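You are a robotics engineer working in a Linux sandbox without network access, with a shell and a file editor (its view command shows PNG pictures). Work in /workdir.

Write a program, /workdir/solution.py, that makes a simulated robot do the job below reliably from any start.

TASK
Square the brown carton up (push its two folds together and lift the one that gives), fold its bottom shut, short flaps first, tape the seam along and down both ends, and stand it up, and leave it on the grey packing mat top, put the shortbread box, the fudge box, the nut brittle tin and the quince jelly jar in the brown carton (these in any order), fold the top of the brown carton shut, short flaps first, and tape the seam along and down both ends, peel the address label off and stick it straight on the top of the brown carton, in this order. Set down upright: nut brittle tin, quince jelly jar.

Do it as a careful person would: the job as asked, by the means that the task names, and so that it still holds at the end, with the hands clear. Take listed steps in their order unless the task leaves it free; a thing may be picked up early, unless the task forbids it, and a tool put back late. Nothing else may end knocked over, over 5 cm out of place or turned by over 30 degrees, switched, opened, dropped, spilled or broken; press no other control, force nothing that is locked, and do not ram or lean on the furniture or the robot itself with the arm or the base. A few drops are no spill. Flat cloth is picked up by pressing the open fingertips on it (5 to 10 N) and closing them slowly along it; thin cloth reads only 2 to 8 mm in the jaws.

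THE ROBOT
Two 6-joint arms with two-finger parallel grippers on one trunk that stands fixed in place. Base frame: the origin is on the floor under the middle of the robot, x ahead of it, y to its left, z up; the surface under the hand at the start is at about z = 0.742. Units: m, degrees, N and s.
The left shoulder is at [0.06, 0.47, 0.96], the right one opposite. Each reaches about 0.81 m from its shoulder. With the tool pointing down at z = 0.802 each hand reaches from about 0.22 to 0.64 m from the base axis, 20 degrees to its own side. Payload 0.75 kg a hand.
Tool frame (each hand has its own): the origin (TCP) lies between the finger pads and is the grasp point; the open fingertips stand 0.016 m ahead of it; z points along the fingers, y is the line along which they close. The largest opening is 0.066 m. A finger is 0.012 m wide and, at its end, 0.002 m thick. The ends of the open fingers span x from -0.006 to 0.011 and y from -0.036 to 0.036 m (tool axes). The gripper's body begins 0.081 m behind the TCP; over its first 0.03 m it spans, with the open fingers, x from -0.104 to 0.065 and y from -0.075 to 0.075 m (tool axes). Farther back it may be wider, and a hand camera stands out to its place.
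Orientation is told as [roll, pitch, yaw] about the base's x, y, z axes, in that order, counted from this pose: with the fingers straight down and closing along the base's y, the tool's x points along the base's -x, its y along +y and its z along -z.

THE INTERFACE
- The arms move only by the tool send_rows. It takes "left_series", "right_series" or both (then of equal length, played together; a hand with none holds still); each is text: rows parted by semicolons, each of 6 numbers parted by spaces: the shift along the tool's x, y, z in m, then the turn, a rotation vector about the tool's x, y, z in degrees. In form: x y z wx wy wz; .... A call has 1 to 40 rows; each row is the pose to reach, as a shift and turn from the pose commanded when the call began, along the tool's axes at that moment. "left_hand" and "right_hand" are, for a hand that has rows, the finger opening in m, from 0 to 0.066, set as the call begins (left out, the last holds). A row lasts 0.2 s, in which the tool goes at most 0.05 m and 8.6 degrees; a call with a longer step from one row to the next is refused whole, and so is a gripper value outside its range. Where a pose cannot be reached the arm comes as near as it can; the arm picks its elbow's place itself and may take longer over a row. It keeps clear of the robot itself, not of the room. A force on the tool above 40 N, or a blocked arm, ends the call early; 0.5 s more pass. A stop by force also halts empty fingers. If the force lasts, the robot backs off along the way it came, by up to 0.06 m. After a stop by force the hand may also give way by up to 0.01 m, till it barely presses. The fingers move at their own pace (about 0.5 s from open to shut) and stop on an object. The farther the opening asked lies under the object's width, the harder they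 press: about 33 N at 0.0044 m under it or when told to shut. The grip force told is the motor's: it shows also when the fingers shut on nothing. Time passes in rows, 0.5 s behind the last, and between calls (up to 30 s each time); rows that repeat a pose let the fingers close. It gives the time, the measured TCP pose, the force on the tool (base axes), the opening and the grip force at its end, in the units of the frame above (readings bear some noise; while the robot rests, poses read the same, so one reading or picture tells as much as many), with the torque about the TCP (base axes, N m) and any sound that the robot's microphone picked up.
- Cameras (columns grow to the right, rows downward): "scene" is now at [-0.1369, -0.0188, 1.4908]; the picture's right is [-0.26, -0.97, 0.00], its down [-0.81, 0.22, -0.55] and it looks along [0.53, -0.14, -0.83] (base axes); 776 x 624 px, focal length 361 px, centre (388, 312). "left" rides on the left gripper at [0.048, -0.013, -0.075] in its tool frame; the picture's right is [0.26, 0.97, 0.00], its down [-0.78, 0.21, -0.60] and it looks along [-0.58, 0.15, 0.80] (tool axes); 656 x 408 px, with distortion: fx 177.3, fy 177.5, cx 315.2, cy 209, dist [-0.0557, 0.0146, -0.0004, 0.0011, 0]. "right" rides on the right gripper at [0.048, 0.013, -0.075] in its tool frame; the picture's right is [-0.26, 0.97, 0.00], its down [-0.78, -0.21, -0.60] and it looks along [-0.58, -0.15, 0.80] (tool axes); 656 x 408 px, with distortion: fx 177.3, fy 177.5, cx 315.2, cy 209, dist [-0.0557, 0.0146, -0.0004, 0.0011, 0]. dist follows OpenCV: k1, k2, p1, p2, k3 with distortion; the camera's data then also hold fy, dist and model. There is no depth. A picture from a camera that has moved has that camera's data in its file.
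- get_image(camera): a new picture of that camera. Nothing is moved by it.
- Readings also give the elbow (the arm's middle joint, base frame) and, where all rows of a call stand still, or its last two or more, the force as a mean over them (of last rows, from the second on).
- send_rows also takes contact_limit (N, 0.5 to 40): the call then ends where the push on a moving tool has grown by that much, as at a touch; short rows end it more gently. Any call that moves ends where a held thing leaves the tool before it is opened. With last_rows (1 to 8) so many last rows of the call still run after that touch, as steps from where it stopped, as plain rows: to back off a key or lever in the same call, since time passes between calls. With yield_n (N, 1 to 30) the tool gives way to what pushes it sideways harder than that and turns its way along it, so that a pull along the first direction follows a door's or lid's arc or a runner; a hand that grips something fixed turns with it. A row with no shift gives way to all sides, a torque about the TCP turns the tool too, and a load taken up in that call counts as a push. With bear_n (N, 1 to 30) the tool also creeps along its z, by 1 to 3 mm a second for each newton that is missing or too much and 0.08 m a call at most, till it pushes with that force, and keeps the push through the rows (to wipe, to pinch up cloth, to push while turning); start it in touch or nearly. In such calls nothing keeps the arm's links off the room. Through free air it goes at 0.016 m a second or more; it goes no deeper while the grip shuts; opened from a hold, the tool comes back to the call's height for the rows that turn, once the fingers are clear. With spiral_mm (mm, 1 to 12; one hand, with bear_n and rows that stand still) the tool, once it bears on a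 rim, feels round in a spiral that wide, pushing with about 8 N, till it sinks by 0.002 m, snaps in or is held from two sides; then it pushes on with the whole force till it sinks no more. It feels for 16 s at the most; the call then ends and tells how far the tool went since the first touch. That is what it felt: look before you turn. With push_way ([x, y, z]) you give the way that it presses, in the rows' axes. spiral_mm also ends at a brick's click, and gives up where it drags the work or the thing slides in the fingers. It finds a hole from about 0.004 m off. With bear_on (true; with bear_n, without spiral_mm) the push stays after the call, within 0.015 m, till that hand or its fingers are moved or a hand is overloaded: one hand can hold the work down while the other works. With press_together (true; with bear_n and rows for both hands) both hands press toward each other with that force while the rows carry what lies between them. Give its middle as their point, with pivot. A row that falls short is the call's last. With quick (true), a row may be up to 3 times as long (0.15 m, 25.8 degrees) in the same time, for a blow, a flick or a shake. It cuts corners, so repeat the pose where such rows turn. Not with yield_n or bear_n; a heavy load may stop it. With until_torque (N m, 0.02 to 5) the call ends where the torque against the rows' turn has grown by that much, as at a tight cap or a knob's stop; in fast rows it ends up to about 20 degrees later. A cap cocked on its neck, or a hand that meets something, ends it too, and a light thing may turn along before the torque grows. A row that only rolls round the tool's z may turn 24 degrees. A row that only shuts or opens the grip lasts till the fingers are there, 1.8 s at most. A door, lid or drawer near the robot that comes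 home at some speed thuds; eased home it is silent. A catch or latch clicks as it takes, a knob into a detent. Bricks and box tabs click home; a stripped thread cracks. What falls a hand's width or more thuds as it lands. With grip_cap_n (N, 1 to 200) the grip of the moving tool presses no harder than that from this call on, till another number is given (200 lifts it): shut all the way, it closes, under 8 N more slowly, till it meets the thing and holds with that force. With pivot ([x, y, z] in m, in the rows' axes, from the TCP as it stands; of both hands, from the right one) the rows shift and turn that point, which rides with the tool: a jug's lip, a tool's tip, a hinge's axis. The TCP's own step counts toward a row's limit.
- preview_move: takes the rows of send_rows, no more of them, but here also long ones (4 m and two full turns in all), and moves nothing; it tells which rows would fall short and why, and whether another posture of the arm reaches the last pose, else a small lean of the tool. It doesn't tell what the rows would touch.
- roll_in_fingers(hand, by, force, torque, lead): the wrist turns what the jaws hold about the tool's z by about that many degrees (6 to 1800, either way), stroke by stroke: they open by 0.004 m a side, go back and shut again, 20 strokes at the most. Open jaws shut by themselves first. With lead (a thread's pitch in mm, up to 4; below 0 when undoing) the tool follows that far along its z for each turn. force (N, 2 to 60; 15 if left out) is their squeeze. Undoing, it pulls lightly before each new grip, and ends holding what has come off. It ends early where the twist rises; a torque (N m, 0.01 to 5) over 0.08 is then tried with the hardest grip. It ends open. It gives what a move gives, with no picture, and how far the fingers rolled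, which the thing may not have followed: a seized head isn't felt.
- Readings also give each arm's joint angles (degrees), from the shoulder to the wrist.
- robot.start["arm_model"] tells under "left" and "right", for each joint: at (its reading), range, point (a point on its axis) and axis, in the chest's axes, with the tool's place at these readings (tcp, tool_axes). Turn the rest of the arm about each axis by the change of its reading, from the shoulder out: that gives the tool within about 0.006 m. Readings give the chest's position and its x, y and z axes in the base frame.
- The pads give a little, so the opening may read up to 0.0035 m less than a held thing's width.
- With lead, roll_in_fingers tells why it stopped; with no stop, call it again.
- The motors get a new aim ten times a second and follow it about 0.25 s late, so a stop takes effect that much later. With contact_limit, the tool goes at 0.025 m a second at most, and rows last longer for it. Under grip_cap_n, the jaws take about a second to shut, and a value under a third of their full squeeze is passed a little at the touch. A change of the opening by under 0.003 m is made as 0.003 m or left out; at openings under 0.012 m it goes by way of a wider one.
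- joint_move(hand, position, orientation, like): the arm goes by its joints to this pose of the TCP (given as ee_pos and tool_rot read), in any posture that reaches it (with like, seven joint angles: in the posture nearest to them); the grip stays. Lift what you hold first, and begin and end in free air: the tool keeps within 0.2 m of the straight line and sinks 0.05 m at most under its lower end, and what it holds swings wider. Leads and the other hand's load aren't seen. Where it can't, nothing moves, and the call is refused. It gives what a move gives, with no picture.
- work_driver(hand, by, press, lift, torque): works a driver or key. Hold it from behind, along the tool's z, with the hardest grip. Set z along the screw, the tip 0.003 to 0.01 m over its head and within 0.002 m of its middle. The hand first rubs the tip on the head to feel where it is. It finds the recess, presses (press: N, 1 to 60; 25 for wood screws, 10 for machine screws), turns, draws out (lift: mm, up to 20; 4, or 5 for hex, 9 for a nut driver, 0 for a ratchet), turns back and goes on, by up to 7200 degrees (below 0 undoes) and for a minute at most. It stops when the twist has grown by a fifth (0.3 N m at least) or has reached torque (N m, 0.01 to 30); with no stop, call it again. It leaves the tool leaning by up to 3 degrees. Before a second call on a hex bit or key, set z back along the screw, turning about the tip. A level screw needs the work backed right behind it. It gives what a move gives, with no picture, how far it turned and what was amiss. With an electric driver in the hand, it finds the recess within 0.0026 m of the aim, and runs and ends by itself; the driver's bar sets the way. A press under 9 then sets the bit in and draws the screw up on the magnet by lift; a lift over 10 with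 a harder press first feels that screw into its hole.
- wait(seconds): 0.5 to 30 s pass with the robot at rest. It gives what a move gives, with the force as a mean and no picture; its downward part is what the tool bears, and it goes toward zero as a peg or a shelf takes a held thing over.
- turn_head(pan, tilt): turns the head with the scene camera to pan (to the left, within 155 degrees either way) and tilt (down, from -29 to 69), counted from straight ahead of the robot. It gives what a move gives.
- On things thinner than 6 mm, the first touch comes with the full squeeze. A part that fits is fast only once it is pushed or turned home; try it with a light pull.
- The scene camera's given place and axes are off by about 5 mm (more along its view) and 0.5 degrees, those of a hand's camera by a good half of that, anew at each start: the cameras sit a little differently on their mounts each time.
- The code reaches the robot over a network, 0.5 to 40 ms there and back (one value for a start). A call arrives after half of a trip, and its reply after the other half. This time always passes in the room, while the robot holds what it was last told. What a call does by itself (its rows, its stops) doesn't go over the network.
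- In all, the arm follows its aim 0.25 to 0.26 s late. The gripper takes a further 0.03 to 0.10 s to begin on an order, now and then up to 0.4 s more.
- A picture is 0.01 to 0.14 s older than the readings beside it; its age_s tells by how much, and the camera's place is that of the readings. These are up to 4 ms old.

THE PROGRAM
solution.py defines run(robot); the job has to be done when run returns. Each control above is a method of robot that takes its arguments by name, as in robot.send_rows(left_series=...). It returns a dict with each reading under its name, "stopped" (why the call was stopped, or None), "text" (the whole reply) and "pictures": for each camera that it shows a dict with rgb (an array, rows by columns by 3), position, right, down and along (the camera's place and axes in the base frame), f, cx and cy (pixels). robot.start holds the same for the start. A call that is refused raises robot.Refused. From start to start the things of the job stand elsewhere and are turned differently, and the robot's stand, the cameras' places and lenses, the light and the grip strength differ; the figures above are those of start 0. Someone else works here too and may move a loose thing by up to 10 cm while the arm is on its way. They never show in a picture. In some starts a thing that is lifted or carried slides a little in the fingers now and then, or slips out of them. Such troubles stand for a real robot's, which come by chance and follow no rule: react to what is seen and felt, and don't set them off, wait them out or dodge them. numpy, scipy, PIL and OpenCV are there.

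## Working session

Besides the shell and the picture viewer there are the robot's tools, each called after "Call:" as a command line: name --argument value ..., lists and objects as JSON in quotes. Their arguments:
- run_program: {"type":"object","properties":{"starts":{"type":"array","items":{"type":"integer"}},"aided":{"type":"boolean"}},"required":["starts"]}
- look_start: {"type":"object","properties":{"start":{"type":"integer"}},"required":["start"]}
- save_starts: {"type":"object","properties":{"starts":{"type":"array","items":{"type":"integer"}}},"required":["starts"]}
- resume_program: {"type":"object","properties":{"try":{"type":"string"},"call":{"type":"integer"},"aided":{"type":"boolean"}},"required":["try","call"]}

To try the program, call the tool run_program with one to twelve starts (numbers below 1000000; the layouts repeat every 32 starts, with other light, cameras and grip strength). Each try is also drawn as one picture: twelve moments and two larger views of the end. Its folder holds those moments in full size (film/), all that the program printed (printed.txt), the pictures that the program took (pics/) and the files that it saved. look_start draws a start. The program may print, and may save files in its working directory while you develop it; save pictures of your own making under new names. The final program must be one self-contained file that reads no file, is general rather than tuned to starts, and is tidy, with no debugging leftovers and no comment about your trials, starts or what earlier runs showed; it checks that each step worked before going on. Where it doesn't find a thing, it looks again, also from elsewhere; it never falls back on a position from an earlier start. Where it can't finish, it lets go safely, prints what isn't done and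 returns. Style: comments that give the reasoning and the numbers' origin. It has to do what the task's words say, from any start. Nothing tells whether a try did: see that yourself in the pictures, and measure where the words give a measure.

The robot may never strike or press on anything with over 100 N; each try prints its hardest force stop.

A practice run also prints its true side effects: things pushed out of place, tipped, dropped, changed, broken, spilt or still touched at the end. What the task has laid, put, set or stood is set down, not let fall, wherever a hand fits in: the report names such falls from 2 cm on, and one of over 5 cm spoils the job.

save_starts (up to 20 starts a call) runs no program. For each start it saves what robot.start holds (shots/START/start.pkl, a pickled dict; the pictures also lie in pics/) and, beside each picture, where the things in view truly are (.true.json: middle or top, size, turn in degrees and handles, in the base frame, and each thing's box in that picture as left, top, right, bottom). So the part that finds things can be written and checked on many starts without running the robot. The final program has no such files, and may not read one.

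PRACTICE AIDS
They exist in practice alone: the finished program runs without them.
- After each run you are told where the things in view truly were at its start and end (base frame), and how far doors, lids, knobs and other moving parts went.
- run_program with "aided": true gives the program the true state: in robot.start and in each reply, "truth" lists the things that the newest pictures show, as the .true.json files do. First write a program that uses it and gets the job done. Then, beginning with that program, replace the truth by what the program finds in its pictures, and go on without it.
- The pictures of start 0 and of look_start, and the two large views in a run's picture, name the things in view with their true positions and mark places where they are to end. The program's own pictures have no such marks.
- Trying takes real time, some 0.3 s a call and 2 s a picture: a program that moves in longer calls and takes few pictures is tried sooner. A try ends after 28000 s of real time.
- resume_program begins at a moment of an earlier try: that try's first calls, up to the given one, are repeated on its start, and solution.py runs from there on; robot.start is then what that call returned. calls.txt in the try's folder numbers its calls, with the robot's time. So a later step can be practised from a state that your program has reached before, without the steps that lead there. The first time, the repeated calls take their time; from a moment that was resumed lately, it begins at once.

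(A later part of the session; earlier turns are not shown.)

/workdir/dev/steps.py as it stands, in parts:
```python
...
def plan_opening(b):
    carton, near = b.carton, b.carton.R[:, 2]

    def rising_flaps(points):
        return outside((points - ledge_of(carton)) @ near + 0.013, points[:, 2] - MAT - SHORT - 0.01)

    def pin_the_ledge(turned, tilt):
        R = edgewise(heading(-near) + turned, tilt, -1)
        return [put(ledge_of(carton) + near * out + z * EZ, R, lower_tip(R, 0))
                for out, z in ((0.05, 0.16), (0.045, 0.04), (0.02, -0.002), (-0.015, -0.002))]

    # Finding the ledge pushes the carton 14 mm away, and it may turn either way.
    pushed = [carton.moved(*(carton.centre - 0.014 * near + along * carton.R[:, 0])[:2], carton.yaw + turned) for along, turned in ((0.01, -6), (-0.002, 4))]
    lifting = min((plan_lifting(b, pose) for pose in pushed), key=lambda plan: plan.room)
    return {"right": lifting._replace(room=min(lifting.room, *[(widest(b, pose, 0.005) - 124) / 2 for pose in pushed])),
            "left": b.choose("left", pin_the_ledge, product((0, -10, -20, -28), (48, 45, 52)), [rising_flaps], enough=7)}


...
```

```bash
cd /workdir; for s in 72 71 83 87 82 79; do echo == $s; grep -B2 -A4 "UNPIN" runs/084_start$s/log.txt | cut -c1-170 | head -8; done; for s in runs/083_start*; do echo == $s; grep -E "held|#.* back|unpinned|ledge 0" $s/log.txt | cut -c1-150 | head -6; done
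```

```text
== 72
#145 held 135 of 135 c[546 -99 798] yaw-114 zt90 sk135 f[-0 0 0 0 0 0 0 0] | l e[-0 -2 3] F[-0 2 14] w0 r e[3 -2 2] F[-8 -6 7] w59
#146 back c[524 -149 820] yaw-114 zt90 sk89 f[-0 0 0 0 0 0 0 0] | l e[-0 -2 3] F[-1 2 16] w0 r e[0 2 0] F[0 1 3] w60
UNPIN roll 3/-2 4/5 3/8 4/17 3/19 4/25 3/28 end 39
#156 unpinned c[490 -130 826] yaw-108 zt88 sk78 f[1 0 0 0 0 0 0 0] | l e[-0 -0 0] F[3 -8 -4] w0 r e[1 -1 5] F[2 -0 -3] w60
#160 SEE c[458 -113 820] yaw-116 zt90 sk85 f[0 0 0 0 0 0 0 0] shown 0.24 err[2 -6 1 -1 4] f[-0 0 1 0]
--- sub 2  call 161 t 225 real 420
=== MARK 3 x call 162 t 226 real 421
== 71
#110 held 132 of 132 c[572 -47 800] yaw-115 zt90 sk133 f[0 0 0 -0 -0 0 0 0] | l e[-2 -3 2] F[-4 3 16] w0 r e[4 -2 -0] F[-4 -4 3] w60
#111 back c[547 -99 820] yaw-115 zt90 sk85 f[0 0 0 -0 -0 0 0 0] | l e[-2 -3 2] F[-3 4 16] w0 r e[2 1 1] F[2 1 2] w60
UNPIN roll 3/-0 4/6 3/8 4/12 3/16 4/21 3/25 end 35
#121 unpinned c[518 -77 826] yaw-110 zt88 sk76 f[1 0 0 0 1 0 0 0] | l e[-0 1 0] F[3 -4 -5] w0 r e[3 -0 5] F[1 -0 -2] w60
#125 SEE c[488 -91 818] yaw-107 zt90 sk76 f[0 0 0 0 0 0 0 0] shown 0.28 err[2 0 -0 0 -1] f[-1 0 0 -0]
--- sub 2  call 126 t 177 real 339
=== MARK 3 x call 127 t 178 real 340
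== 83
#109 held 135 of 135 c[524 -75 798] yaw-109 zt90 sk135 f[-0 0 0 0 0 0 0 0] | l e[-1 -1 4] F[-1 2 18] w0 r e[4 -2 2] F[-5 -6 3] w60
#110 back c[506 -127 820] yaw-109 zt90 sk88 f[-0 0 0 0 0 0 0 0] | l e[-1 -1 4] F[-1 3 17] w0 r e[0 1 1] F[2 1 2] w60
UNPIN roll 4/-0 5/3 1/4 2/4 1/4 2/4 1/4 end 4
#120 unpinned c[503 -125 820] yaw-109 zt90 sk88 f[-0 0 0 0 0 0 0 0] | l e[1 -0 0] F[2 -8 -5] w0 r e[1 -0 3] F[2 0 -2] w60
#124 SEE c[507 -126 820] yaw-110 zt90 sk90 f[0 0 0 0 0 0 0 0] shown 0.24 err[-1 -3 0 -1 2] f[0 0 0 -0]
--- sub 2  call 125 t 172 real 315
=== MARK 3 x call 126 t 173 real 316
== 87
#116 held 135 of 135 c[528 -15 798] yaw-114 zt90 sk135 f[-0 0 0 0 0 0 0 0] | l e[5 -2 4] F[-1 3 16] w0 r e[4 -3 2] F[-8 -9 7] w60
#117 back c[506 -65 820] yaw-114 zt90 sk89 f[-0 0 0 0 0 0 0 0] | l e[4 -2 4] F[-2 5 17] w0 r e[2 3 2] F[2 2 3] w60
UNPIN roll 5/-2 6/5 2/7 3/7 2/7 3/7 2/7 end 7
#127 unpinned c[496 -70 820] yaw-118 zt90 sk88 f[-0 0 0 0 0 0 0 0] | l e[1 1 1] F[2 -5 -5] w0 r e[1 -0 5] F[2 1 -3] w60
#131 SEE c[496 -73 820] yaw-119 zt90 sk88 f[0 0 0 0 0 0 0 0] shown 0.26 err[1 -1 -0 -0 -0] f[0 0 0 0]
--- sub 2  call 132 t 180 real 328
=== MARK 3 x call 133 t 181 real 329
== 82
#114 held 135 of 135 c[608 -121 799] yaw-127 zt91 sk135 f[1 0 0 0 0 0 -1 0] | l e[2 -0 3] F[-2 1 15] w0 r e[1 0 1] F[-8 -4 4] w60
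#115 back c[576 -166 820] yaw-128 zt90 sk88 f[-0 0 0 0 0 0 -1 0] | l e[2 -0 3] F[-2 2 14] w0 r e[1 1 1] F[1 1 2] w60
UNPIN roll 4/-0 5/5 1/6 1/6 1/6 1/6 1/6 end 6
#125 unpinned c[571 -162 820] yaw-128 zt90 sk88 f[-0 0 0 0 0 0 -1 0] | l e[0 -1 2] F[4 -7 -6] w0 r e[2 -0 4] F[1 1 -3] w60
#129 SEE c[571 -170 820] yaw-128 zt90 sk87 f[0 0 0 0 0 0 0 0] shown 0.26 err[2 -2 -0 0 -1] f[0 0 0 -0]
--- sub 2  call 130 t 177 real 315
=== MARK 3 x call 131 t 178 real 316
== 79
#108 held 126 of 126 c[531 -169 805] yaw-118 zt90 sk127 f[-0 0 0 0 0 0 0 0] | l e[1 1 3] F[-0 1 12] w0 r e[4 -1 1] F[-3 -3 3] w60
#109 back c[502 -225 817] yaw-118 zt90 sk76 f[-0 0 0 0 0 0 0 0] | l e[1 1 3] F[-1 1 14] w0 r e[1 -1 2] F[2 0 3] w60
UNPIN yaw 3/0 4/0 0/0 1/0 0/0 1/0 0/0 end -0
#119 unpinned c[502 -225 818] yaw-118 zt90 sk76 f[-0 0 0 0 0 0 0 0] | l e[0 2 -1] F[2 -8 -6] w0 r e[0 -2 2] F[1 0 -3] w60
#123 SEE c[495 -225 818] yaw-118 zt90 sk76 f[0 0 0 0 0 0 0 0] shown 0.26 err[2 -1 0 -0 0] f[0 0 0 0]
--- sub 2  call 124 t 176 real 325
=== MARK 3 x call 125 t 177 real 326
== runs/083_start65
0.2 0.1 -0.1 0.2 -1.1 -0.1 -0.4 -0.4 -0.7 mat 0.7388 ledge 0.0032 force 10
#111 held 135 of 135 c[620 -93 820] yaw-116 zt90 sk27 f[-0 0 0 2 -0 0 0 0] | l e[2 -0 0] F[-0 -0 8] w0 r e[6 -9 -0] F[-5 -5 3] w60
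#112 back c[614 -124 768] yaw-115 zt85 sk12 f[1 0 -1 0 1 0 0 0] | l e[2 -0 0] F[1 -0 7] w0 r e[-0 2 -0] F[1 1 2] w60
== runs/083_start66
1.5 -0.1 0.3 -0.2 -0.4 0.4 -1.5 0.3 0.2 mat 0.7401 ledge 0.0035 force 7
== runs/083_start71
-0.1 -0.4 0.4 -0.6 0.1 0.3 -0.1 -1.0 -0.3 mat 0.7399 ledge 0.003 force 10
#132 held 135 of 135 c[585 -58 798] yaw-118 zt90 sk135 f[-0 0 0 1 0 0 0 0] | l e[4 -1 3] F[-0 0 9] w0 r e[3 -3 1] F[-8 -7 6] w60
#133 back c[559 -106 820] yaw-119 zt90 sk89 f[-0 0 0 1 0 0 0 0] | l e[4 -1 3] F[-0 2 10] w0 r e[0 0 1] F[1 0 3] w60
== runs/083_start72
-0.2 -1.1 -0.2 -1.1 -0.1 0.2 0.2 -0.2 0.5 mat 0.7398 ledge 0.0032 force 7
#135 back c[527 -178 748] yaw-125 zt90 sk2 f[-0 0 0 1 1 0 0 -0] | l e[6 2 0] F[-0 0 8] w0 r e[3 1 3] F[-2 0 4] w60
== runs/083_start78
1.3 1.7 -0.8 0.4 -1.1 -0.6 -0.7 -0.1 0.5 mat 0.7392 ledge 0.0032 force 7
== runs/083_start79
-0.6 -1.2 -0.9 -0.8 0.7 -0.6 0.4 1.4 0.3 mat 0.7405 ledge 0.003 force 10
#114 held 126 of 126 c[540 -180 805] yaw-120 zt90 sk127 f[-0 0 0 1 0 0 0 0] | l e[2 -2 3] F[-0 2 9] w0 r e[4 -1 0] F[-2 1 3] w60
#115 back c[509 -235 817] yaw-120 zt90 sk76 f[-0 0 0 1 0 0 0 0] | l e[2 -2 3] F[-1 2 9] w0 r e[3 -1 2] F[2 0 1] w60
== runs/083_start82
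0.6 1.0 -0.4 -0.2 -0.2 0.6 -0.7 -0.9 0.3 mat 0.7404 ledge 0.0033 force 10
#120 held 135 of 135 c[607 -119 799] yaw-124 zt91 sk135 f[1 0 0 0 1 0 -1 0] | l e[5 -0 3] F[-1 2 11] w0 r e[1 1 1] F[-7 -4 4] w60
#121 back c[577 -165 820] yaw-124 zt90 sk88 f[-0 0 0 0 1 0 -1 0] | l e[5 -0 3] F[-1 2 10] w0 r e[1 1 1] F[2 1 3] w60
== runs/083_start83
-0.6 -1.0 0.3 -0.1 0.4 -0.2 -0.2 -0.5 -0.1 mat 0.7392 ledge 0.0038 force 7
#109 held 135 of 135 c[547 -51 816] yaw-113 zt89 sk31 f[1 -1 0 1 0 0 0 0] | l e[7 3 1] F[0 2 8] w0 r e[2 -2 1] F[-2 -3 3] w60
#110 back c[542 -73 764] yaw-113 zt90 sk14 f[1 1 -1 0 0 0 0 0] | l e[7 2 1] F[-0 3 8] w0 r e[-0 1 2] F[1 1 2] w60
== runs/083_start87
-1.0 -0.1 0.2 -0.3 -1.3 -0.2 0.5 0.6 0.8 mat 0.7401 ledge 0.0032 force 7
== runs/083_start88
== runs/083_start91
-0.7 -0.9 -0.7 -0.7 0.2 0.0 -1.1 -0.3 0.5 mat 0.74 ledge 0.0033 force 10
#131 held 135 of 135 c[567 -70 827] yaw-102 zt90 sk32 f[-0 2 -0 1 2 0 0 0] | l e[1 0 0] F[0 1 9] w0 r e[17 -23 2] F[-10 -17 8] w61
STOP 132 stopped in row 3 (right hand): the held thing left the tool; the commanded pose is now the measured one
#133 back c[538 -113 756] yaw-107 zt90 sk8 f[0 1 -1 0 1 0 0 0] | l e[1 0 1] F[2 -5 -0] w0 r e[-1 1 -5] F[1 0 2] w59
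== runs/083_start93
```

```bash
cd /workdir; ls runs/084_start66/film runs/084_start66/pics | head -40; grep -n "left the tool" runs/084_start*/calls.txt runs/084_start*/log.txt runs/082_start*/log.txt | cut -c1-220 | head -20; sed -n 120,130p runs/084_start66/calls.txt | cut -c1-200
```

```text
runs/084_start66/film:
00_0s.png
01_26s.png
02_65s.png
03_84s.png
04_102s.png
05_135s.png
06_154s.png
07_186s.png
08_210s.png
09_219s.png
10_251s.png
11_253s.png

runs/084_start66/pics:
000_left.json
000_left.png
000_right.json
000_right.png
000_scene.json
000_scene.png
004_scene.json
004_scene.png
007_left.json
007_left.png
011_left.json
011_left.png
014_left.json
014_left.png
018_left.json
018_left.png
021_left.json
021_left.png
025_left.json
025_left.png
028_left.json
028_left.png
032_left.json
032_left.png
035_left.json
runs/082_start78/log.txt:133:STOP 262 stopped in row 2 (right hand): the held thing left the tool; the commanded pose is now the measured one
runs/082_start79/log.txt:112:STOP 229 stopped in row 1 (right hand): the held thing left the tool; the commanded pose is now the measured one
runs/082_start79/log.txt:119:STOP 245 stopped in row 2 (right hand): the held thing left the tool; the commanded pose is now the measured one
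runs/082_start79/log.txt:163:STOP 351 stopped (right hand): the held thing left the tool; the commanded pose is now the measured one
runs/082_start79/log.txt:165:TEXT 351 stopped (right hand): the held thing left the tool; the commanded pose is now the measured one
runs/082_start79/log.txt:166:STUCK 351 shut and tape the bottom stopped (right hand): the held thing left the tool; the commanded pose is now the measured one
runs/082_start82/log.txt:96:STOP 217 stopped in row 2 (right hand): the held thing left the tool; the commanded pose is now the measured one
runs/082_start82/log.txt:97:STOP 219 stopped in row 2 (right hand): the held thing left the tool; the commanded pose is now the measured one
runs/082_start82/log.txt:104:STOP 235 stopped in row 2 (right hand): the held thing left the tool; the commanded pose is now the measured one
runs/082_start82/log.txt:376:STOP 728 stopped in row 3 (left hand): the held thing left the tool; the commanded pose is now the measured one
runs/082_start87/log.txt:81:STOP 185 stopped in row 2 (right hand): the held thing left the tool; the commanded pose is now the measured one
runs/082_start87/log.txt:88:STOP 202 stopped in row 2 (right hand): the held thing left the tool; the commanded pose is now the measured one
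runs/082_start87/log.txt:89:STOP 204 stopped in row 2 (right hand): the held thing left the tool; the commanded pose is now the measured one
runs/082_start88/log.txt:139:STOP 323 stopped in row 2 (right hand): the held thing left the tool; the commanded pose is now the measured one
runs/082_start93/log.txt:320:STOP 621 stopped in row 6 (right hand): the held thing left the tool; the commanded pose is now the measured one
runs/082_start93/log.txt:321:STUCK 621 shut and tape the top stopped in row 6 (right hand): the held thing left the tool; the commanded pose is now the measured one
120 159.6 s send_rows
121 160.7 s send_rows
122 161.9 s send_rows
123 163.1 s send_rows
124 164.2 s send_rows
125 165.9 s send_rows
126 168.1 s joint_move
127 171.3 s joint_move
128 171.3 s get_image
129 172.3 s get_image
130 178.1 s turn_head
```

```bash
cd /workdir; python3 tmp/V.py '084_start66/views/0134_stuck*'; cat dev/dbg.py | head -80
```

```text
import time, pickle, os, glob, json, traceback
np.set_printoptions(precision=4, suppress=True, linewidth=200)
_log = open('log.txt', 'w', buffering=1)
def log(*a): print(*[(np.round(x, 4) if isinstance(x, (np.ndarray, float)) else x) for x in a], file=_log)
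def why(hand, poses, obstacles, q):
    poses = [p[:2] for p in poses]
    poses = poses[:1] + [pose for a, b in zip(poses, poses[1:]) for pose in between(a, b, steps_between(a, b, 0.05, 12))]; L = []
    for k, pose in enumerate(poses):
        n = solve_joints(hand, *pose, q)
        m = np.minimum(n - JOINT_LOW, JOINT_HIGH - n); L += [(m.min(), 'q%d' % (m.argmin() + 1), k), (35 - np.abs(n - q).max(), 'step', k), (abs(n[4]) - 4 if n[4] * q[4] > 0 else -2.5, 'singular', k)]; q = n
        for j, o in enumerate((table, *obstacles)):
            d = o(outline(*pose)); L += [(1000 * d.min(), 'obst%d pt%s' % (j, GRIPPER[d.argmin()].round(2)), k), (1000 * (o((pose[0] - pose[1][:, 2] * 0.2)[None])[0] - 0.06), 'wrist obst%d' % j, k)]
    L += [(1000 * finger_room(poses, 0.06, [o]), 'finger ' + o.name, 0) for o in obstacles if isinstance(o, Thing)]
    v = min(L); return '<- %s at %d/%d' % (v[1], v[2], len(poses))
QUIET = {'transfer'}; TRUTH = {'n': 0}; FAKE = bool(os.environ.get('FAKE')); PLANNING = [0]; OFFSET = [0]; SPY = []; T0 = time.time()
def call_no(): return OFFSET[0] + SPY[0].n
def ints(v): return '[' + ' '.join('%.0f' % (x + 1e-3) for x in np.ravel(v)) + ']'
def brief(c): return 'c%s yaw%.0f zt%.0f sk%.0f f%s' % (ints(1000 * c.centre), c.yaw, math.degrees(math.acos(np.clip(c.R[2, 2], -1, 1))), c.skew, ints(c.flaps))
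def off(b): return np.r_[b.mat[:2] - true_mat()[:2], 0]
def keep(kind, b, view, *data):
    os.makedirs('views', exist_ok=True)
    pickle.dump(dict(kind=kind, png=cv2.imencode('.png', np.uint8(view.rgb[:, :, ::-1]))[1], free=np.packbits(view.free > 0), pose=view.pose, focal=view.focal, middle=view.middle,
                     mat=b.mat, off=off(b), data=freeze(data), truth={k: v for k, v in TRUTH.items() if k == 'n' or v['n'] == TRUTH['n']}, carton=freeze(b.carton)),
                open('views/%04d_%s.pkl' % (call_no(), kind), 'wb'))
def true_thing(k):
    x = TRUTH.get({'tape gun': 'red tape gun'}.get(k, k))
    if k == 'label feeder': x = TRUTH.get('address label'); return x and Feeder(k, *(vec(*x['centre']) + .026 * flat(x['yaw'] + 90))[:2], x['yaw'] + 90)
    if k == 'tape gun': return x and Gun(k, *(vec(*x['centre']) + rz(x['yaw']) @ vec(.0375, .009, 0))[:2], x['yaw'])
    return x and Thing(k, *x['centre'][:2], x['yaw'])
def terr(b, t):
    x = true_thing(t.name); return 'err%s' % ints(np.r_[1000 * (t.foot - x.foot - off(b))[:2], 0 if len(t.yaws()) == 1 else wrap(t.yaw - x.yaw, 180)]) if x else ''
def note(*a):
    k = a[0]
    if k == 'choose':
        if a[2] not in QUIET and not PLANNING[0]: log(a[1][0], a[2], 'room %.0f' % a[3][0], a[3][1] and [x for x in a[3][1] if not isinstance(x, Thing)], None if a[3][2] is None else ints(a[3][2]), why(a[1], a[4](*a[3][1]), a[5], a[3][2]) if a[3][2] is not None and a[3][0] < 3 else '')
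    elif k == 'calibration': log('mat', a[2], 'scene', a[3], 'kept', len(a[5]), 'of', len(a[1][3]), *['\n%s %s' % (h, a[4][h].round(3)) for h in HANDS])
    elif k == 'glide': print(a[1][2], end=' ', file=_log)
    elif k == 'jump':
        if a[2] > 1 or a[4] > 0: log('jump', a[1], a[2], '%.3f %.3f' % a[3:])
    elif k in ('shot', 'adjust'): pass
    elif k == 'place': log('PLACE', 'room %.0f' % a[4][0], a[4][1] and 'nr %d %s' % (a[3].index(a[4][1]), brief(a[4][1])))
    elif k == 'carton':
        b, view, guesses, c, shown = a[1:]; t = true_box() if len(TRUTH) > 1 else None; e = ''
        if t: t = like(t, c); e = 'err%s f%s' % (ints(np.r_[1000 * (c.centre - t.centre - off(b)), turn_between(t.R, c.R) @ t.R[2], c.skew - t.skew]), ints((c.flaps - t.flaps)[:4]))
        log('#%d SEE' % call_no(), brief(c), 'shown %.2f' % shown, e); keep(k, b, view, guesses, c, shown, t)
    elif k in ('thing', 'recheck'):
        b, view, t, score = a[1:]; log('#%d' % call_no(), k, t.name, ints(np.r_[1000 * t.foot[:2], t.yaw]), 'score %.2f' % score, terr(b, t)); keep(k + '_' + t.name[:3], b, view, t, score)
    elif k == 'tape':
        b, view, cam, c, bare = a[1:]; log('#%d TAPE' % call_no(), cam, ''.join('.' if any(np.allclose(p[0], q[0]) for q in bare) else '#' for p in tape_spots(c))); keep('tape_' + cam, b, view, c)
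    elif k == 'white': log('#%d white' % call_no(), a[3]); keep(k, a[1], a[2])
    elif k == 'hold':
        b, view, hold, match = a[1:]; HOLD[:] = hold, match, true_hold(b, hold); keep(k, b, view, *HOLD)
    elif k == 'station':
        b, c, hold, st = a[1:]; top, seam = c.lid(); o = []
        for h in HOLD[0], HOLD[2]:
            if h:
                g = placed(b.pose('right'), relative(h, (np.zeros(3), np.eye(3)))); r = g[0] + g[1] @ ROLLER - top
                o += [ints([1000 * r @ seam, 1000 * r @ np.cross(seam, EZ), 1000 * r[2], math.degrees(math.atan2(-g[1][2, 0], -g[1][:, 0] @ seam)), math.degrees(g[1][2, 2])])]
        log('#%d st' % call_no(), ints(vec(*st) * (1000, 1000, 1, 1, 1)), *o, 'm%.2f' % HOLD[1], 'F' + ints(b.force('right')), ' '.join(HEARD)); HEARD.clear()
    else: log(*a)
HOLD = [None, 0, None]; HEARD = []
def true_hold(b, hold):
    g = TRUTH.get('red tape gun')
    if not g or g['n'] != TRUTH['n']: return None
    prior = placed(b.pose('right'), relative(hold, (np.zeros(3), np.eye(3)))); c, h = vec(*g['centre']) + off(b), vec(*g['handles'][0]) + off(b)
    def res(w):
        R = turn(w) @ prior[1]
        return np.r_[1000 * (R @ vec(0.0938, 0.0169, 0) - (c - h)), wrap(heading(R[:, 0]) - g['yaw']) * math.hypot(*R[:2, 0]), math.degrees(math.acos(np.clip(R[2, 2], -1, 1))) - g['tilt'], 0.05 * w]
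    R = turn(least_squares(res, np.zeros(3)).x) @ prior[1]
    return relative((c + R @ vec(0.0375, 0.009, 0), R), b.pose('right'))
class Spy:
    def __init__(s, r): s.r = r; s.start = r.start; s.Refused = r.Refused; s.n = 0; s.note(r.start); SPY.append(s)
    def note(s, rep):
        t = rep.get('truth') or []
        if isinstance(t, dict): t = t['things']
        for x in t: TRUTH[x['name']] = dict(x, n=s.n)
        TRUTH['n'] = s.n
    def __getattr__(s, name):
```

View /workdir/tmp/m.png

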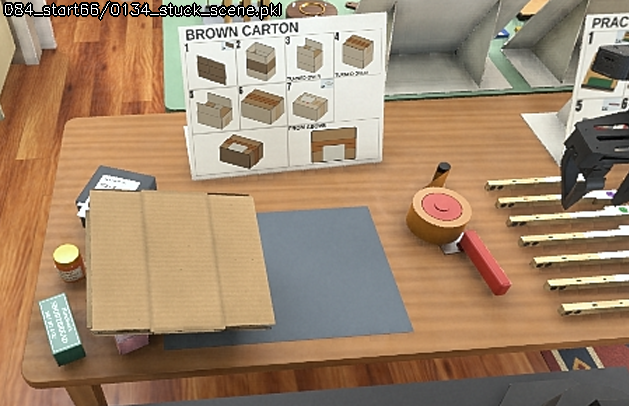

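```bash
cd /workdir; cat tmp/e2.py; cat fk; cat mk; sed -n 80,140p dev/dbg.py | cut -c1-260
```

```text
exec(open('/workdir/tmp/c9.py').read())
PLANNING[0]=1
b=body('/workdir/tmp/fake/15/mark_2.pkl')
print({k:(ints(1000*t.foot[:2]),round(t.yaw)) for k,t in b.things.items()})
b.things={k:t for k,t in b.things.items() if k not in GOODS}
for yaw in (-128,-120,-112,-104,-96):
  for x in (.42,.44,.46,.48,.5):
    o=[]
    for y in (-.22,-.25,-.265,-.28,-.31):
        c=b.carton.moved(x,y,yaw); near=c.R[:,2]
        pushed = [c.moved(*(c.centre - 0.014 * near + along * c.R[:, 0])[:2], c.yaw + turned) for along, turned in ((0.01, -6), (-0.002, 4))]
        try: P=plan_opening(supposing(b,c)); l=P['left'].room
        except NoWay: l=-9
        try: r=min(plan_lifting(b,p).room for p in pushed)
        except NoWay: r=-9
        o.append('p%3.0f l%3.0f w%d/%d/%d'%(l,r,widest(b,c,.003),*[widest(b,p,.005) for p in pushed]))
    print(yaw,x,' | '.join(o))
#!/bin/bash
cd /workdir; (if [ $# = 0 ]; then seq 0 31; else echo "$@" | tr ' ' '\n'; fi) | xargs -P 2 -I{} sh -c 'OMP_NUM_THREADS=1 python3 dev/fake.py {} > tmp/fake/{}.txt 2>&1'
for n in ${@:-$(seq 0 31)}; do echo "$n: $(grep -v 'FAST JOINT' tmp/fake/$n.txt | uniq | tr '\n' ' ' | cut -c1-420) | mv $(grep -c '^move' tmp/fake/$n/log.txt) carry $(grep -c carry_the tmp/fake/$n/log.txt) drag $(grep -c drag_the tmp/fake/$n/log.txt) low: $(grep -E '^. .* room (-[0-9]+|0|1|2) ' tmp/fake/$n/log.txt | awk '{printf "%s:%s ", $2, $4}') $(grep slow tmp/fake/$n/log.txt | tr '\n' ' ')"; done
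#!/bin/bash
# ./mk [last stage] [extra dev files]: dev build
cd /workdir/dev; u=${1:-99}; shift; (cat base.py carton.py see.py find.py thing.py dbg.py steps.py pack.py main.py; echo "UNTIL = $u"; cat dbgrun.py; for x in "$@"; do cat $x.py; done) > ../solution.py; python3 -m py_compile ../solution.py
    def __getattr__(s, name):
        def f(**k):
            rep = getattr(s.r, name)(**k); s.n += 1; s.note(rep)
            if rep.get('stopped'): log('STOP', call_no(), rep['stopped'][:110])
            for l in rep['text'].split('\n'):
                if l.startswith('heard: ') and ('rip' in l or 'snap' in l): HEARD.append(l[7:])
                elif l and l != 'taken' and 'joints allow' not in l and 'stops so far' not in l and not l.startswith(('stopped in', 'time_s', 'left_', 'right_', 'chest', 'head pan')): log('TEXT', call_no(), l[:160])
            return rep
        return f
def snap(b, name, *cams):
    for cam in () if FAKE or b.mat is None else cams: keep(name + '_' + cam, b, look(b, cam))
    if HEARD: log('heard', *HEARD); HEARD.clear()
SIDES = ('front', 'right', 'back', 'left'); LAST = [None]
def true_box(T=None):
    """carton frame: x A->B, y front->back, z toward the BOTTOM end"""
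    T = T or TRUTH; n = T['n']; pts = []; skew = LAST[0].skew if LAST[0] else 2.0; flaps = LAST[0].flaps.copy() if LAST[0] else np.zeros(8)
    fresh = {k: x for k, x in T.items() if k != 'n' and x['n'] == n}
    for i, s in enumerate(SIDES):
        x = fresh.get('brown carton %s wall' % s)
        if x: skew = 180 - x['now'] if s == 'back' else x['now']
    m = Carton((0, 0, 0), np.eye(3), skew)
    for i, s in enumerate(SIDES):
        x = fresh.get('brown carton %s wall' % s if i else 'brown carton')
        if x: pts.append((m.wall(i)[0] + 0.002 * m.wall(i)[2], x['centre']))
        for j, e in ((i, 'bottom'), (i + 4, 'top')):
            x = fresh.get('brown carton %s %s flap' % (s, e))
            if x:
                flaps[j] = x['now']; h, d, _ = m.flap(j, x['now']); pts += [(h, x['pivot']), (h + d * 0.0375, x['centre']), (h + m.wall(i)[1] * (0.1 if j > 3 else -0.1), vec(*x['pivot']) + 0.1 * vec(*x['axis']))]
    if len(pts) < 3: return LAST[0]
    a, c = (np.array(v, float) for v in zip(*pts)); R = Rotation.align_vectors(c - c.mean(0), a - a.mean(0))[0].as_matrix()
    LAST[0] = Carton(c.mean(0) - R @ a.mean(0), R, skew, flaps); return LAST[0]
def flipped(c):
    return Carton(c.centre, c.R @ rx(180), 180 - c.skew, c.flaps[[6, 5, 4, 7, 2, 1, 0, 3]])
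def half_turned(c):
    return Carton(c.centre, c.R @ rz(180), c.skew, c.flaps[[2, 3, 0, 1, 6, 7, 4, 5]])
def like(c, prior):
    return max((c, flipped(c), half_turned(c), half_turned(flipped(c))), key=lambda k: np.trace(k.R.T @ prior.R))
def show(b, tag='', thing=None):
    if FAKE: return
    o = []; c = true_box() if len(TRUTH) > 1 else None
    if c and not thing: o.append(brief(like(c, b.carton)))
    x = TRUTH.get(getattr(thing, 'name', thing))
    if x and x['n'] == TRUTH['n']: o.append('%s y%.0f t%s' % (ints(1000 * vec(*x['centre'])), x['yaw'], x.get('tilt')))
    log('#%d' % call_no(), tag, *o, '|', *['%s e%s F%s w%.0f' % (h[0], ints(b.lag(h) * 1000), ints(b.force(h)), 1000 * b.opening(h)) for h in HANDS if np.linalg.norm(b.goal(h)[0] - PARK[h][0]) > 0.02])
def start_no():
    return int(os.environ.get('FAKE') or os.getcwd().split('start')[-1].split('_')[0])
_static = {}
def static():
    if not _static: _static.update({t['name']: t for f in sorted(glob.glob('/workdir/shots/%d/pics/*.true.json' % (start_no() % 32))) for t in json.load(open(f))['things']})
    return _static
def true_mat(): return vec(*static()['grey packing mat top']['top'])
def freeze(v):
    if isinstance(v, (Carton, Thing, Arm)): return ('@', type(v).__name__, dict(vars(v)))
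    if isinstance(v, dict): return {k: freeze(x) for k, x in v.items()}
    if isinstance(v, (list, tuple)): return type(v)(freeze(x) for x in v)
    return v
def thaw(v):
    if isinstance(v, tuple) and len(v) == 3 and isinstance(v[0], str) and v[0] == '@': o = object.__new__(globals()[v[1]]); vars(o).update(v[2]); return o
    if isinstance(v, dict): return {k: thaw(x) for k, x in v.items()}
    if isinstance(v, (list, tuple)): return type(v)(thaw(x) for x in v)
    return v
```

```bash
cd /workdir; cat dev/carton.py; cat dev/x5.py
```

```text
# ---------------------------------------------------------------- the carton

LONG, SHORT, FLAP, BOARD, SLOT = 0.22, 0.15, 0.075, 0.004, 0.002
HINGE = (0.051, 0.047)  # long and short flaps hinge this far from the walls' middle


CUBE = np.array(list(product((-1, 1), repeat=3)))


def vertices(middles, axes, halves):
    """The eight corners of each of some blocks."""
    return middles[:, None] + (CUBE * halves[:, None]) @ axes.transpose(0, 2, 1)


class Carton:
    """Where the carton is and how it is folded.

    Its x runs along a long wall and its z toward the end that is being worked on. Walls 0 to 3
    go round z, the long ones first and third; `skew` is the angle inside corner 0. Flap angles
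    (0 straight, 90 shut) are listed for the +z end, then for the other end. `strips` counts the
    strips of tape on the +z end.
    """

    def __init__(self, centre, R, skew=90.0, flaps=np.zeros(8), strips=0):
        self.centre, self.R, self.skew, self.flaps, self.strips = vec(*centre), R, skew, vec(*flaps), strips

    def but(self, **changes):
        return Carton(**{**vars(self), **changes})

    @property
    def yaw(self):
        return heading(self.R[:, 0])

    @property
    def upright(self):
        return self.R[2, 2] > 0.9

    def corner(self, i):
        along, across = ((-1, -1), (1, -1), (1, 1), (-1, 1))[i % 4]
        return self.centre + self.R @ (along * LONG * EX + across * SHORT * flat(self.skew)) / 2

    def wall(self, i):
        """Middle of the wall's inner face, its direction and its outward normal."""
        a, b = self.corner(i), self.corner(i + 1)
        return (a + b) / 2, unit(b - a), np.cross(unit(b - a), self.R[:, 2])

    def flap(self, i, angle=None):
        """Middle of the hinge, the way from there to the free edge, and the outer face's normal."""
        middle, _, out = self.wall(i)
        end = self.R[:, 2] * (1 if i < 4 else -1)
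        angle = self.flaps[i] if angle is None else angle
        return (middle + end * HINGE[i % 2] + out * BOARD / 2,
                end * cos(angle) - out * sin(angle), out * cos(angle) + end * sin(angle))

    def boards(self):
        """Middles, axes and half sizes of the four walls and the eight flaps."""
        along = np.array([EX, flat(self.skew), -EX, -flat(self.skew)] * 3)
        out = along[:, [1, 0, 2]] * (1, -1, 0)
        end = np.repeat([EZ, EZ, -EZ], 4, axis=0)
        angle = np.radians(np.r_[np.zeros(4), self.flaps])[:, None]
        way, normal = end * np.cos(angle) - out * np.sin(angle), out * np.cos(angle) + end * np.sin(angle)
        length, hinge = np.tile((LONG, SHORT), 6), np.tile(HINGE, 6)
        middles = (out * BOARD - np.roll(along * length[:, None], -1, axis=0)) / 2
        middles[4:] += (end * hinge[:, None] + way * FLAP / 2)[4:]
        halves = np.column_stack([length / 2, hinge, np.full(12, BOARD / 2)])
        halves[4:, 0] -= SLOT
        halves[4:, 1] = FLAP / 2
        return self.centre + middles @ self.R.T, self.R @ np.stack([along, way, normal], axis=2), halves

    def lowest(self):
        return vertices(*self.boards())[..., 2].min()

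    def grounded(self):
        return self.but(centre=self.centre + (MAT - self.lowest()) * EZ)

    def folded(self, angle, *which):
        return self.but(flaps=[angle if i in which else now for i, now in enumerate(self.flaps)])

    def moved(self, x, y, yaw):
        """The carton elsewhere; a half turn makes no odds to it, so it turns the short way."""
        return self.but(centre=(x, y, self.centre[2]), R=rz(wrap(yaw - self.yaw, 180)) @ self.R)

    def from_other_end(self):
        """The same carton, with its z toward the other end."""
        return Carton(self.centre, self.R @ rx(180), 180 - self.skew, self.flaps[[6, 5, 4, 7, 2, 1, 0, 3]])

    def is_near(self, other, distance, angle):
        return np.linalg.norm(self.centre - other.centre) < distance and np.linalg.norm(turn_between(self.R, other.R)) < angle

    def lid(self):
        """The middle of the shut end's outside, and the way along its seam toward the robot."""
        return self.centre + (HINGE[0] + BOARD / 2) * EZ, self.R[:, 0] * -np.sign(self.R[0, 0])

    def side_of(self, flaps, hand):
        """Which of these flaps faces this hand's side."""
        return max(flaps, key=lambda i: self.wall(i)[2] @ (EY if hand == "left" else -EY))

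    def __call__(self, points):
        """The carton as an obstacle."""
        return np.min([outside(*(np.abs((points - middle) @ axes) - half).T)
                       for middle, axes, half in zip(*self.boards())], axis=0)


def lying(x, y, yaw, skew):
    """The carton on a long wall, x along `yaw` and its z to the right of that."""
    return Carton((x, y, MAT + BOARD + SHORT * sin(skew) / 2), rz(yaw) @ rx(90), skew)


def on_end(x, y, yaw, skew=90.0, legs=FLAP):
    """The carton with its z up, standing on its lower flaps' edges or (legs=0) on a shut end."""
    return Carton((x, y, MAT + max(legs, BOARD / 2) + HINGE[0]), rz(yaw), skew, [0] * 4 + [0 if legs else 90] * 4)


PIN = {}
def pin2(b, plan, force):
    R = take_positions(b, {"left": plan}, opened(b.carton))[0]["left"][1]
    carton, tip = b.carton, lower_tip(R, 0)
    b.grip("left", 0.0)
    mat = feel_mat(b, "left", ledge_of(carton) + 0.02 * carton.R[:, 2], R, tip)
    height = 0.0075
    for _ in range(3):
        ledge, near = ledge_of(carton), carton.R[:, 2]
        b.move("left", put((*(ledge + 0.03 * near)[:2], mat + height), R, tip), step=0.01)
        b.glide("left", -0.042 * near)
        at = vec(*(ledge - 0.015 * near)[:2], mat)
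        b.move("left", pushing(put(at, R, tip), -force * EZ, tip), step=0.005)
        level = b.where("left", tip)[2] - mat
        log('mat', mat, 'ledge', level, 'force', force); show(b, 'pin')
        PIN.update(at=at, R=R, tip=tip, near=near, mat=mat)
        if 0.001 < level < 0.0065:
            return
        height += 0.002 if level < 0.001 else -0.002
        b.move("left", put((*(ledge - 0.012 * near)[:2], mat + 0.025), R, tip))
        b.shift("left", 0.04 * near)
        carton = see_carton(b)
    raise Stuck("no ledge")

def edge():
    c = true_box(); return min((c.flap(i)[0] + FLAP * c.flap(i)[1] for i in (0, 2, 4, 6)), key=lambda p: np.linalg.norm(p - PIN['at']))
def state(b, tag):
    b.picture('scene'); e = edge(); t = b.where('left', PIN['tip']) - off(b)
    log('   ', tag, 'edge z %.1f' % (1000 * (e[2] - 0.743)), 'tip z %.1f' % (1000 * (t[2] - PIN['mat'])), 'in %.1f' % (1000 * (e - t) @ PIN['near']), 'F' + ints(b.force('left')))
    return e[2] - 0.743
def press_to(b, F, R=None, z=0.0):
    b.move("left", pushing(put(PIN['at'] + z * EZ, PIN['R'] if R is None else R, PIN['tip']), -F * EZ, PIN['tip']), step=0.005, swing=4)
def is_hooked(b, tag):
    b.move("left", put(PIN['at'] + 0.02 * EZ, PIN['R'], PIN['tip']), step=0.005)
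    h = state(b, tag + ' raised') > 0.005; log('HOOKED' if h else 'FREE', tag); return h
def release(b, how):
    R = PIN['R']; axis = np.cross(PIN['near'], EZ)
    press_to(b, 1, z=0.003)
    if how == 'roll':
        for a in (25, -25, 0): press_to(b, 1, R @ rz(a), 0.003); state(b, 'roll %d' % a)
    if how == 'yaw':
        for a in (20, -20, 0): press_to(b, 1, rz(a) @ R, 0.003); state(b, 'yaw %d' % a)
    if how == 'steep':
        s = max((1, -1), key=lambda s: -(turn(s * 25 * axis) @ R)[2, 2])
        for a in (25, 0): press_to(b, 1, turn(s * a * axis) @ R, 0.003); state(b, 'steep %d' % a)
    if how == 'back':
        p = put(PIN['at'], R, PIN['tip']); b.move("left", raised(backed(p, 0.02), 0.005)); state(b, 'back')
        PIN['at'] = PIN['at'] + 0.012 * PIN['near']
    if how == 'fast':
        p = put(PIN['at'], R, PIN['tip']); b.move("left", (p[0] + 0.035 * PIN['near'] + 0.008 * EZ, R), step=0.05); state(b, 'fast')
        PIN['at'] = PIN['at'] + 0.035 * PIN['near']
    return is_hooked(b, 'after ' + how)

def experiment(b):
    k = STARTS.index(start_no()); tilt = (48, 45, 38)[k % 3]; force = (7, 10, 7, 10)[k // 3]
    def plan_standing_up(trial):
        return plan_carry(supposing(trial, opened(trial.carton)), on_end(0.45, min(-0.16, trial.carton.centre[1]), -110, 90), [2], ["right"])
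    def to_place():
        for moves in range(2):
            place = best_place(b, [b.carton] + places(b, b.carton, 0.48, -0.13, (-112, -120, -104)), plan_opening, plan_standing_up)
            if b.carton.is_near(place, 0.02, 8): break
            drag_flat(b, place)
    def plan_pin():
        pin = plan_opening(b)["left"]; carton, near = b.carton, b.carton.R[:, 2]
        R = edgewise(heading(-near) + pin.option[0], tilt, -1)
        route = [put(ledge_of(carton) + near * out + z * EZ, R, lower_tip(R, 0)) for out, z in ((0.05, 0.16), (0.045, 0.04), (0.02, -0.002), (-0.015, -0.002))]
        return pin._replace(route=route)
    to_place(); log('TILT', tilt, 'FORCE', force)
    pin = plan_pin(); pin2(b, pin, force); state(b, 'pinned')
    first = is_hooked(b, 'at %d' % force); press_to(b, force); state(b, 'again')
    try: raise_walls(b, 0)
    except Stuck as e: log('RAISE', e)
    state(b, 'after raise')
    h = is_hooked(b, 'after raise at %d' % force)
    ways = ['roll', 'yaw', 'steep', 'back', 'fast']; ways = ways[k % 4:4] + ways[:k % 4] + ways[4:]
    for F in (10, 12, 14, 17, 21):
        if h: break
        if F > force:
            press_to(b, F); b.wait(2); state(b, 'pressed %d' % F); h = is_hooked(b, 'at %d' % F)
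    for how in ways:
        if not h:
            if how in ('back', 'fast'): break
            press_to(b, 21); b.wait(1); h = is_hooked(b, 'rehook')
            if not h: break
        h = release(b, how)
    b.move("left", pin.route[0]); show(b, 'end')
STARTS = [72, 66, 83, 65, 71, 91, 87, 93, 78, 79, 82, 88]
STAGES = STAGES[:1] + (("x", experiment),); GOES = 1
```

```bash
cd /workdir; for s in runs/083_start*; do echo "== $s $(grep -E '^TILT' $s/log.txt): $(grep -E '^(HOOKED|FREE)' $s/log.txt | tr '\n' ';')"; done; grep -E "^    " runs/083_start71/log.txt runs/083_start79/log.txt | cut -c1-140; sed -i 's/(48, 45, 52)/(48, 45)/' dev/steps.py; ./mk; timeout 250 python3 tmp/e2.py
```

```text
== runs/083_start65 TILT 48 FORCE 10: FREE at 10;HOOKED after raise at 10;HOOKED after back;HOOKED after roll;HOOKED after yaw;HOOKED after steep;HOOKED after fast;
== runs/083_start66 TILT 45 FORCE 7: FREE at 7;FREE after raise at 7;FREE at 10;FREE at 12;FREE at 14;FREE at 17;FREE at 21;FREE rehook;
== runs/083_start71 TILT 45 FORCE 10: FREE at 10;FREE after raise at 10;FREE at 12;FREE at 14;FREE at 17;FREE at 21;FREE rehook;
== runs/083_start72 TILT 48 FORCE 7: FREE at 7;HOOKED after raise at 7;HOOKED after roll;HOOKED after yaw;HOOKED after steep;HOOKED after back;HOOKED after fast;
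== runs/083_start78 TILT 38 FORCE 7: FREE at 7;FREE after raise at 7;FREE at 10;FREE at 12;FREE at 14;FREE at 17;FREE at 21;FREE rehook;
== runs/083_start79 TILT 48 FORCE 10: FREE at 10;FREE after raise at 10;FREE at 12;FREE at 14;FREE at 17;FREE at 21;FREE rehook;
== runs/083_start82 TILT 45 FORCE 10: FREE at 10;FREE after raise at 10;FREE at 12;FREE at 14;FREE at 17;FREE at 21;FREE rehook;
== runs/083_start83 TILT 38 FORCE 7: FREE at 7;HOOKED after raise at 7;HOOKED after steep;HOOKED after back;HOOKED after roll;HOOKED after yaw;HOOKED after fast;
== runs/083_start87 TILT 48 FORCE 7: FREE at 7;FREE after raise at 7;FREE at 10;FREE at 12;FREE at 14;FREE at 17;FREE at 21;FREE rehook;
== runs/083_start88 TILT 38 FORCE 10: 
== runs/083_start91 TILT 38 FORCE 10: FREE at 10;HOOKED after raise at 10;FREE after yaw;FREE rehook;
== runs/083_start93 : 
runs/083_start71/log.txt:    pinned edge z 0.1 tip z 3.0 in 1.4 F[-6 8 14]
runs/083_start71/log.txt:    at 10 raised edge z 0.1 tip z 19.2 in 2.1 F[3 -5 -5]
runs/083_start71/log.txt:    again edge z -0.2 tip z 8.6 in 0.6 F[-6 9 18]
runs/083_start71/log.txt:    after raise edge z -0.0 tip z 3.2 in -1.6 F[-0 2 9]
runs/083_start71/log.txt:    after raise at 10 raised edge z 0.1 tip z 19.9 in -3.4 F[3 -5 -5]
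runs/083_start71/log.txt:    pressed 12 edge z 0.1 tip z 0.2 in -4.9 F[-8 12 17]
runs/083_start71/log.txt:    at 12 raised edge z 0.1 tip z 19.4 in -3.4 F[5 -6 -4]
runs/083_start71/log.txt:    pressed 14 edge z 0.1 tip z 0.1 in -5.1 F[-9 14 19]
runs/083_start71/log.txt:    at 14 raised edge z 0.1 tip z 19.7 in -4.2 F[4 -6 -5]
runs/083_start71/log.txt:    pressed 17 edge z 0.1 tip z 0.1 in -5.2 F[-11 16 21]
runs/083_start71/log.txt:    at 17 raised edge z 0.1 tip z 21.1 in -4.2 F[4 -6 -5]
runs/083_start71/log.txt:    pressed 21 edge z 0.1 tip z -0.0 in -7.0 F[-12 16 25]
runs/083_start71/log.txt:    at 21 raised edge z 0.1 tip z 17.4 in -5.9 F[2 -4 -4]
runs/083_start71/log.txt:    rehook raised edge z 0.1 tip z 19.8 in -5.5 F[3 -5 -4]
runs/083_start79/log.txt:    pinned edge z -0.0 tip z 3.0 in 5.8 F[-4 9 13]
runs/083_start79/log.txt:    at 10 raised edge z -0.0 tip z 17.0 in 4.6 F[4 -11 -5]
runs/083_start79/log.txt:    again edge z -0.1 tip z 9.2 in 4.5 F[-4 10 14]
runs/083_start79/log.txt:    after raise edge z -0.3 tip z 2.8 in 3.0 F[-0 1 9]
runs/083_start79/log.txt:    after raise at 10 raised edge z -0.1 tip z 15.0 in -1.9 F[2 -7 -5]
runs/083_start79/log.txt:    pressed 12 edge z -0.1 tip z -0.1 in -0.4 F[-5 11 15]
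runs/083_start79/log.txt:    at 12 raised edge z -0.2 tip z 15.1 in -1.7 F[3 -9 -5]
runs/083_start79/log.txt:    pressed 14 edge z -0.2 tip z -0.0 in -1.3 F[-5 10 16]
runs/083_start79/log.txt:    at 14 raised edge z -0.2 tip z 14.5 in -1.3 F[2 -6 -5]
runs/083_start79/log.txt:    pressed 17 edge z -0.2 tip z -0.2 in -0.5 F[-7 14 19]
runs/083_start79/log.txt:    at 17 raised edge z -0.2 tip z 11.2 in -2.4 F[1 -1 -4]
runs/083_start79/log.txt:    pressed 21 edge z -0.2 tip z -0.2 in -1.1 F[-8 16 22]
runs/083_start79/log.txt:    at 21 raised edge z -0.2 tip z 16.1 in -1.1 F[2 -8 -5]
runs/083_start79/log.txt:    rehook raised edge z -0.2 tip z 17.2 in -1.4 F[3 -10 -4]
{'nut brittle tin': ('[419 1]', -136), 'quince jelly jar': ('[478 104]', -84), 'fudge box': ('[309 -8]', 87), 'shortbread box': ('[363 82]', -4), 'label feeder': ('[588 31]', -4), 'tape gun': ('[516 -558]', 5)}
-128 0.42 p -9 l -9 w114/114/114 | p -9 l -9 w123/123/123 | p -9 l -9 w129/129/129 | p -9 l -9 w135/132/135 | p -9 l -9 w135/135/135
-128 0.44 p -9 l -9 w114/114/114 | p -9 l -9 w117/114/117 | p -9 l -9 w123/120/123 | p -9 l -9 w129/132/129 | p -9 l -9 w135/135/135
-128 0.46 p 13 l -2 w114/114/114 | p -9 l -9 w114/114/114 | p -9 l -9 w117/120/117 | p -9 l -9 w123/132/126 | p -9 l -9 w135/135/135
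-128 0.48 p 11 l  6 w114/114/114 | p  7 l  4 w114/114/114 | p  5 l  2 w114/120/114 | p  3 l  1 w117/132/120 | p -9 l  2 w135/135/135
-128 0.5 p 10 l  8 w114/114/114 | p  6 l  7 w114/114/114 | p  3 l  6 w114/120/114 | p -1 l  5 w120/132/117 | p -9 l  6 w135/135/132
-120 0.42 p -9 l -9 w114/114/114 | p -9 l -9 w126/126/126 | p -9 l -9 w132/132/132 | p -9 l -9 w135/135/135 | p -9 l -9 w135/135/135
-120 0.44 p 11 l -2 w114/114/114 | p -9 l -9 w120/120/120 | p -9 l -9 w129/126/126 | p  6 l -1 w132/132/132 | p  1 l  5 w135/135/135
-120 0.46 p 11 l  3 w114/114/114 | p  9 l  3 w114/114/114 | p  8 l  3 w123/123/123 | p  5 l  4 w129/129/129 | p -2 l  8 w135/135/135
-120 0.48 p 10 l  7 w114/114/114 | p  7 l  7 w114/114/114 | p  6 l  7 w117/114/117 | p  3 l  8 w123/126/126 | p -9 l 10 w135/135/135
-120 0.5 p  8 l 11 w114/114/114 | p  6 l 11 w114/114/114 | p  4 l 11 w114/114/114 | p  1 l 12 w120/126/120 | p -9 l  9 w132/135/132
-112 0.42 p -9 l -1 w114/114/114 | p -9 l  2 w126/129/123 | p -9 l  2 w132/135/129 | p -9 l  5 w135/135/135 | p -9 l  8 w135/135/135
-112 0.44 p -0 l  6 w114/114/114 | p -0 l  8 w123/126/120 | p -0 l 10 w129/132/129 | p -0 l 11 w135/135/135 | p -9 l  7 w135/135/135
-112 0.46 p  7 l 10 w114/114/114 | p  6 l 11 w117/120/117 | p  6 l 12 w126/126/126 | p  4 l 13 w132/132/132 | p -9 l  8 w135/135/135
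-112 0.48 p 10 l 11 w114/114/114 | p  7 l 12 w114/114/114 | p  6 l 12 w123/123/123 | p  2 l 12 w129/129/129 | p -9 l  8 w135/135/135
-112 0.5 p  8 l 15 w114/114/114 | p  7 l 16 w114/114/114 | p  3 l 17 w117/117/117 | p -1 l 17 w126/123/126 | p -9 l  8 w135/135/135
-104 0.42 p -9 l 12 w114/114/114 | p -9 l 14 w123/129/120 | p -9 l  8 w132/135/129 | p -9 l  8 w135/135/135 | p -9 l  2 w135/135/135
-104 0.44 p -9 l  8 w114/114/114 | p -9 l  8 w123/126/117 | p -9 l  8 w129/132/126 | p -9 l  8 w135/135/132 | p -9 l  0 w135/135/135
-104 0.46 p -0 l 16 w114/114/114 | p -0 l 17 w120/123/117 | p -0 l 13 w126/129/126 | p -1 l  8 w132/135/132 | p -9 l -2 w135/135/135
-104 0.48 p  9 l 17 w114/114/114 | p  6 l 17 w117/117/114 | p  2 l 11 w123/126/123 | p -2 l 12 w132/132/129 | p -9 l -9 w135/135/135
-104 0.5 p  8 l 17 w114/114/114 | p  4 l 10 w114/114/114 | p  0 l  8 w123/123/120 | p -9 l 11 w129/129/129 | p -9 l -9 w135/135/135
-96 0.42 p -9 l 16 w114/114/114 | p -9 l 14 w135/126/114 | p -9 l  7 w126/132/123 | p -9 l  8 w135/135/129 | p -9 l -9 w135/135/135
-96 0.44 p -9 l 17 w114/114/114 | p -9 l 12 w135/123/114 | p -9 l 15 w126/132/120 | p -9 l  8 w132/135/129 | p -9 l -9 w135/135/135
-96 0.46 p -9 l 17 w114/114/114 | p -9 l  8 w117/123/114 | p -9 l  9 w126/129/120 | p -9 l  8 w132/135/129 | p -9 l -9 w135/135/135
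-96 0.48 p  2 l 11 w120/114/114 | p -0 l 11 w132/120/114 | p -9 l 11 w123/126/120 | p -9 l  8 w132/132/126 | p -9 l -9 w135/135/135
-96 0.5 p  6 l 10 w114/114/114 | p -2 l  7 w114/117/114 | p -9 l  4 w123/126/120 | p -9 l -2 w129/132/126 | p -9 l -9 w135/135/135
```

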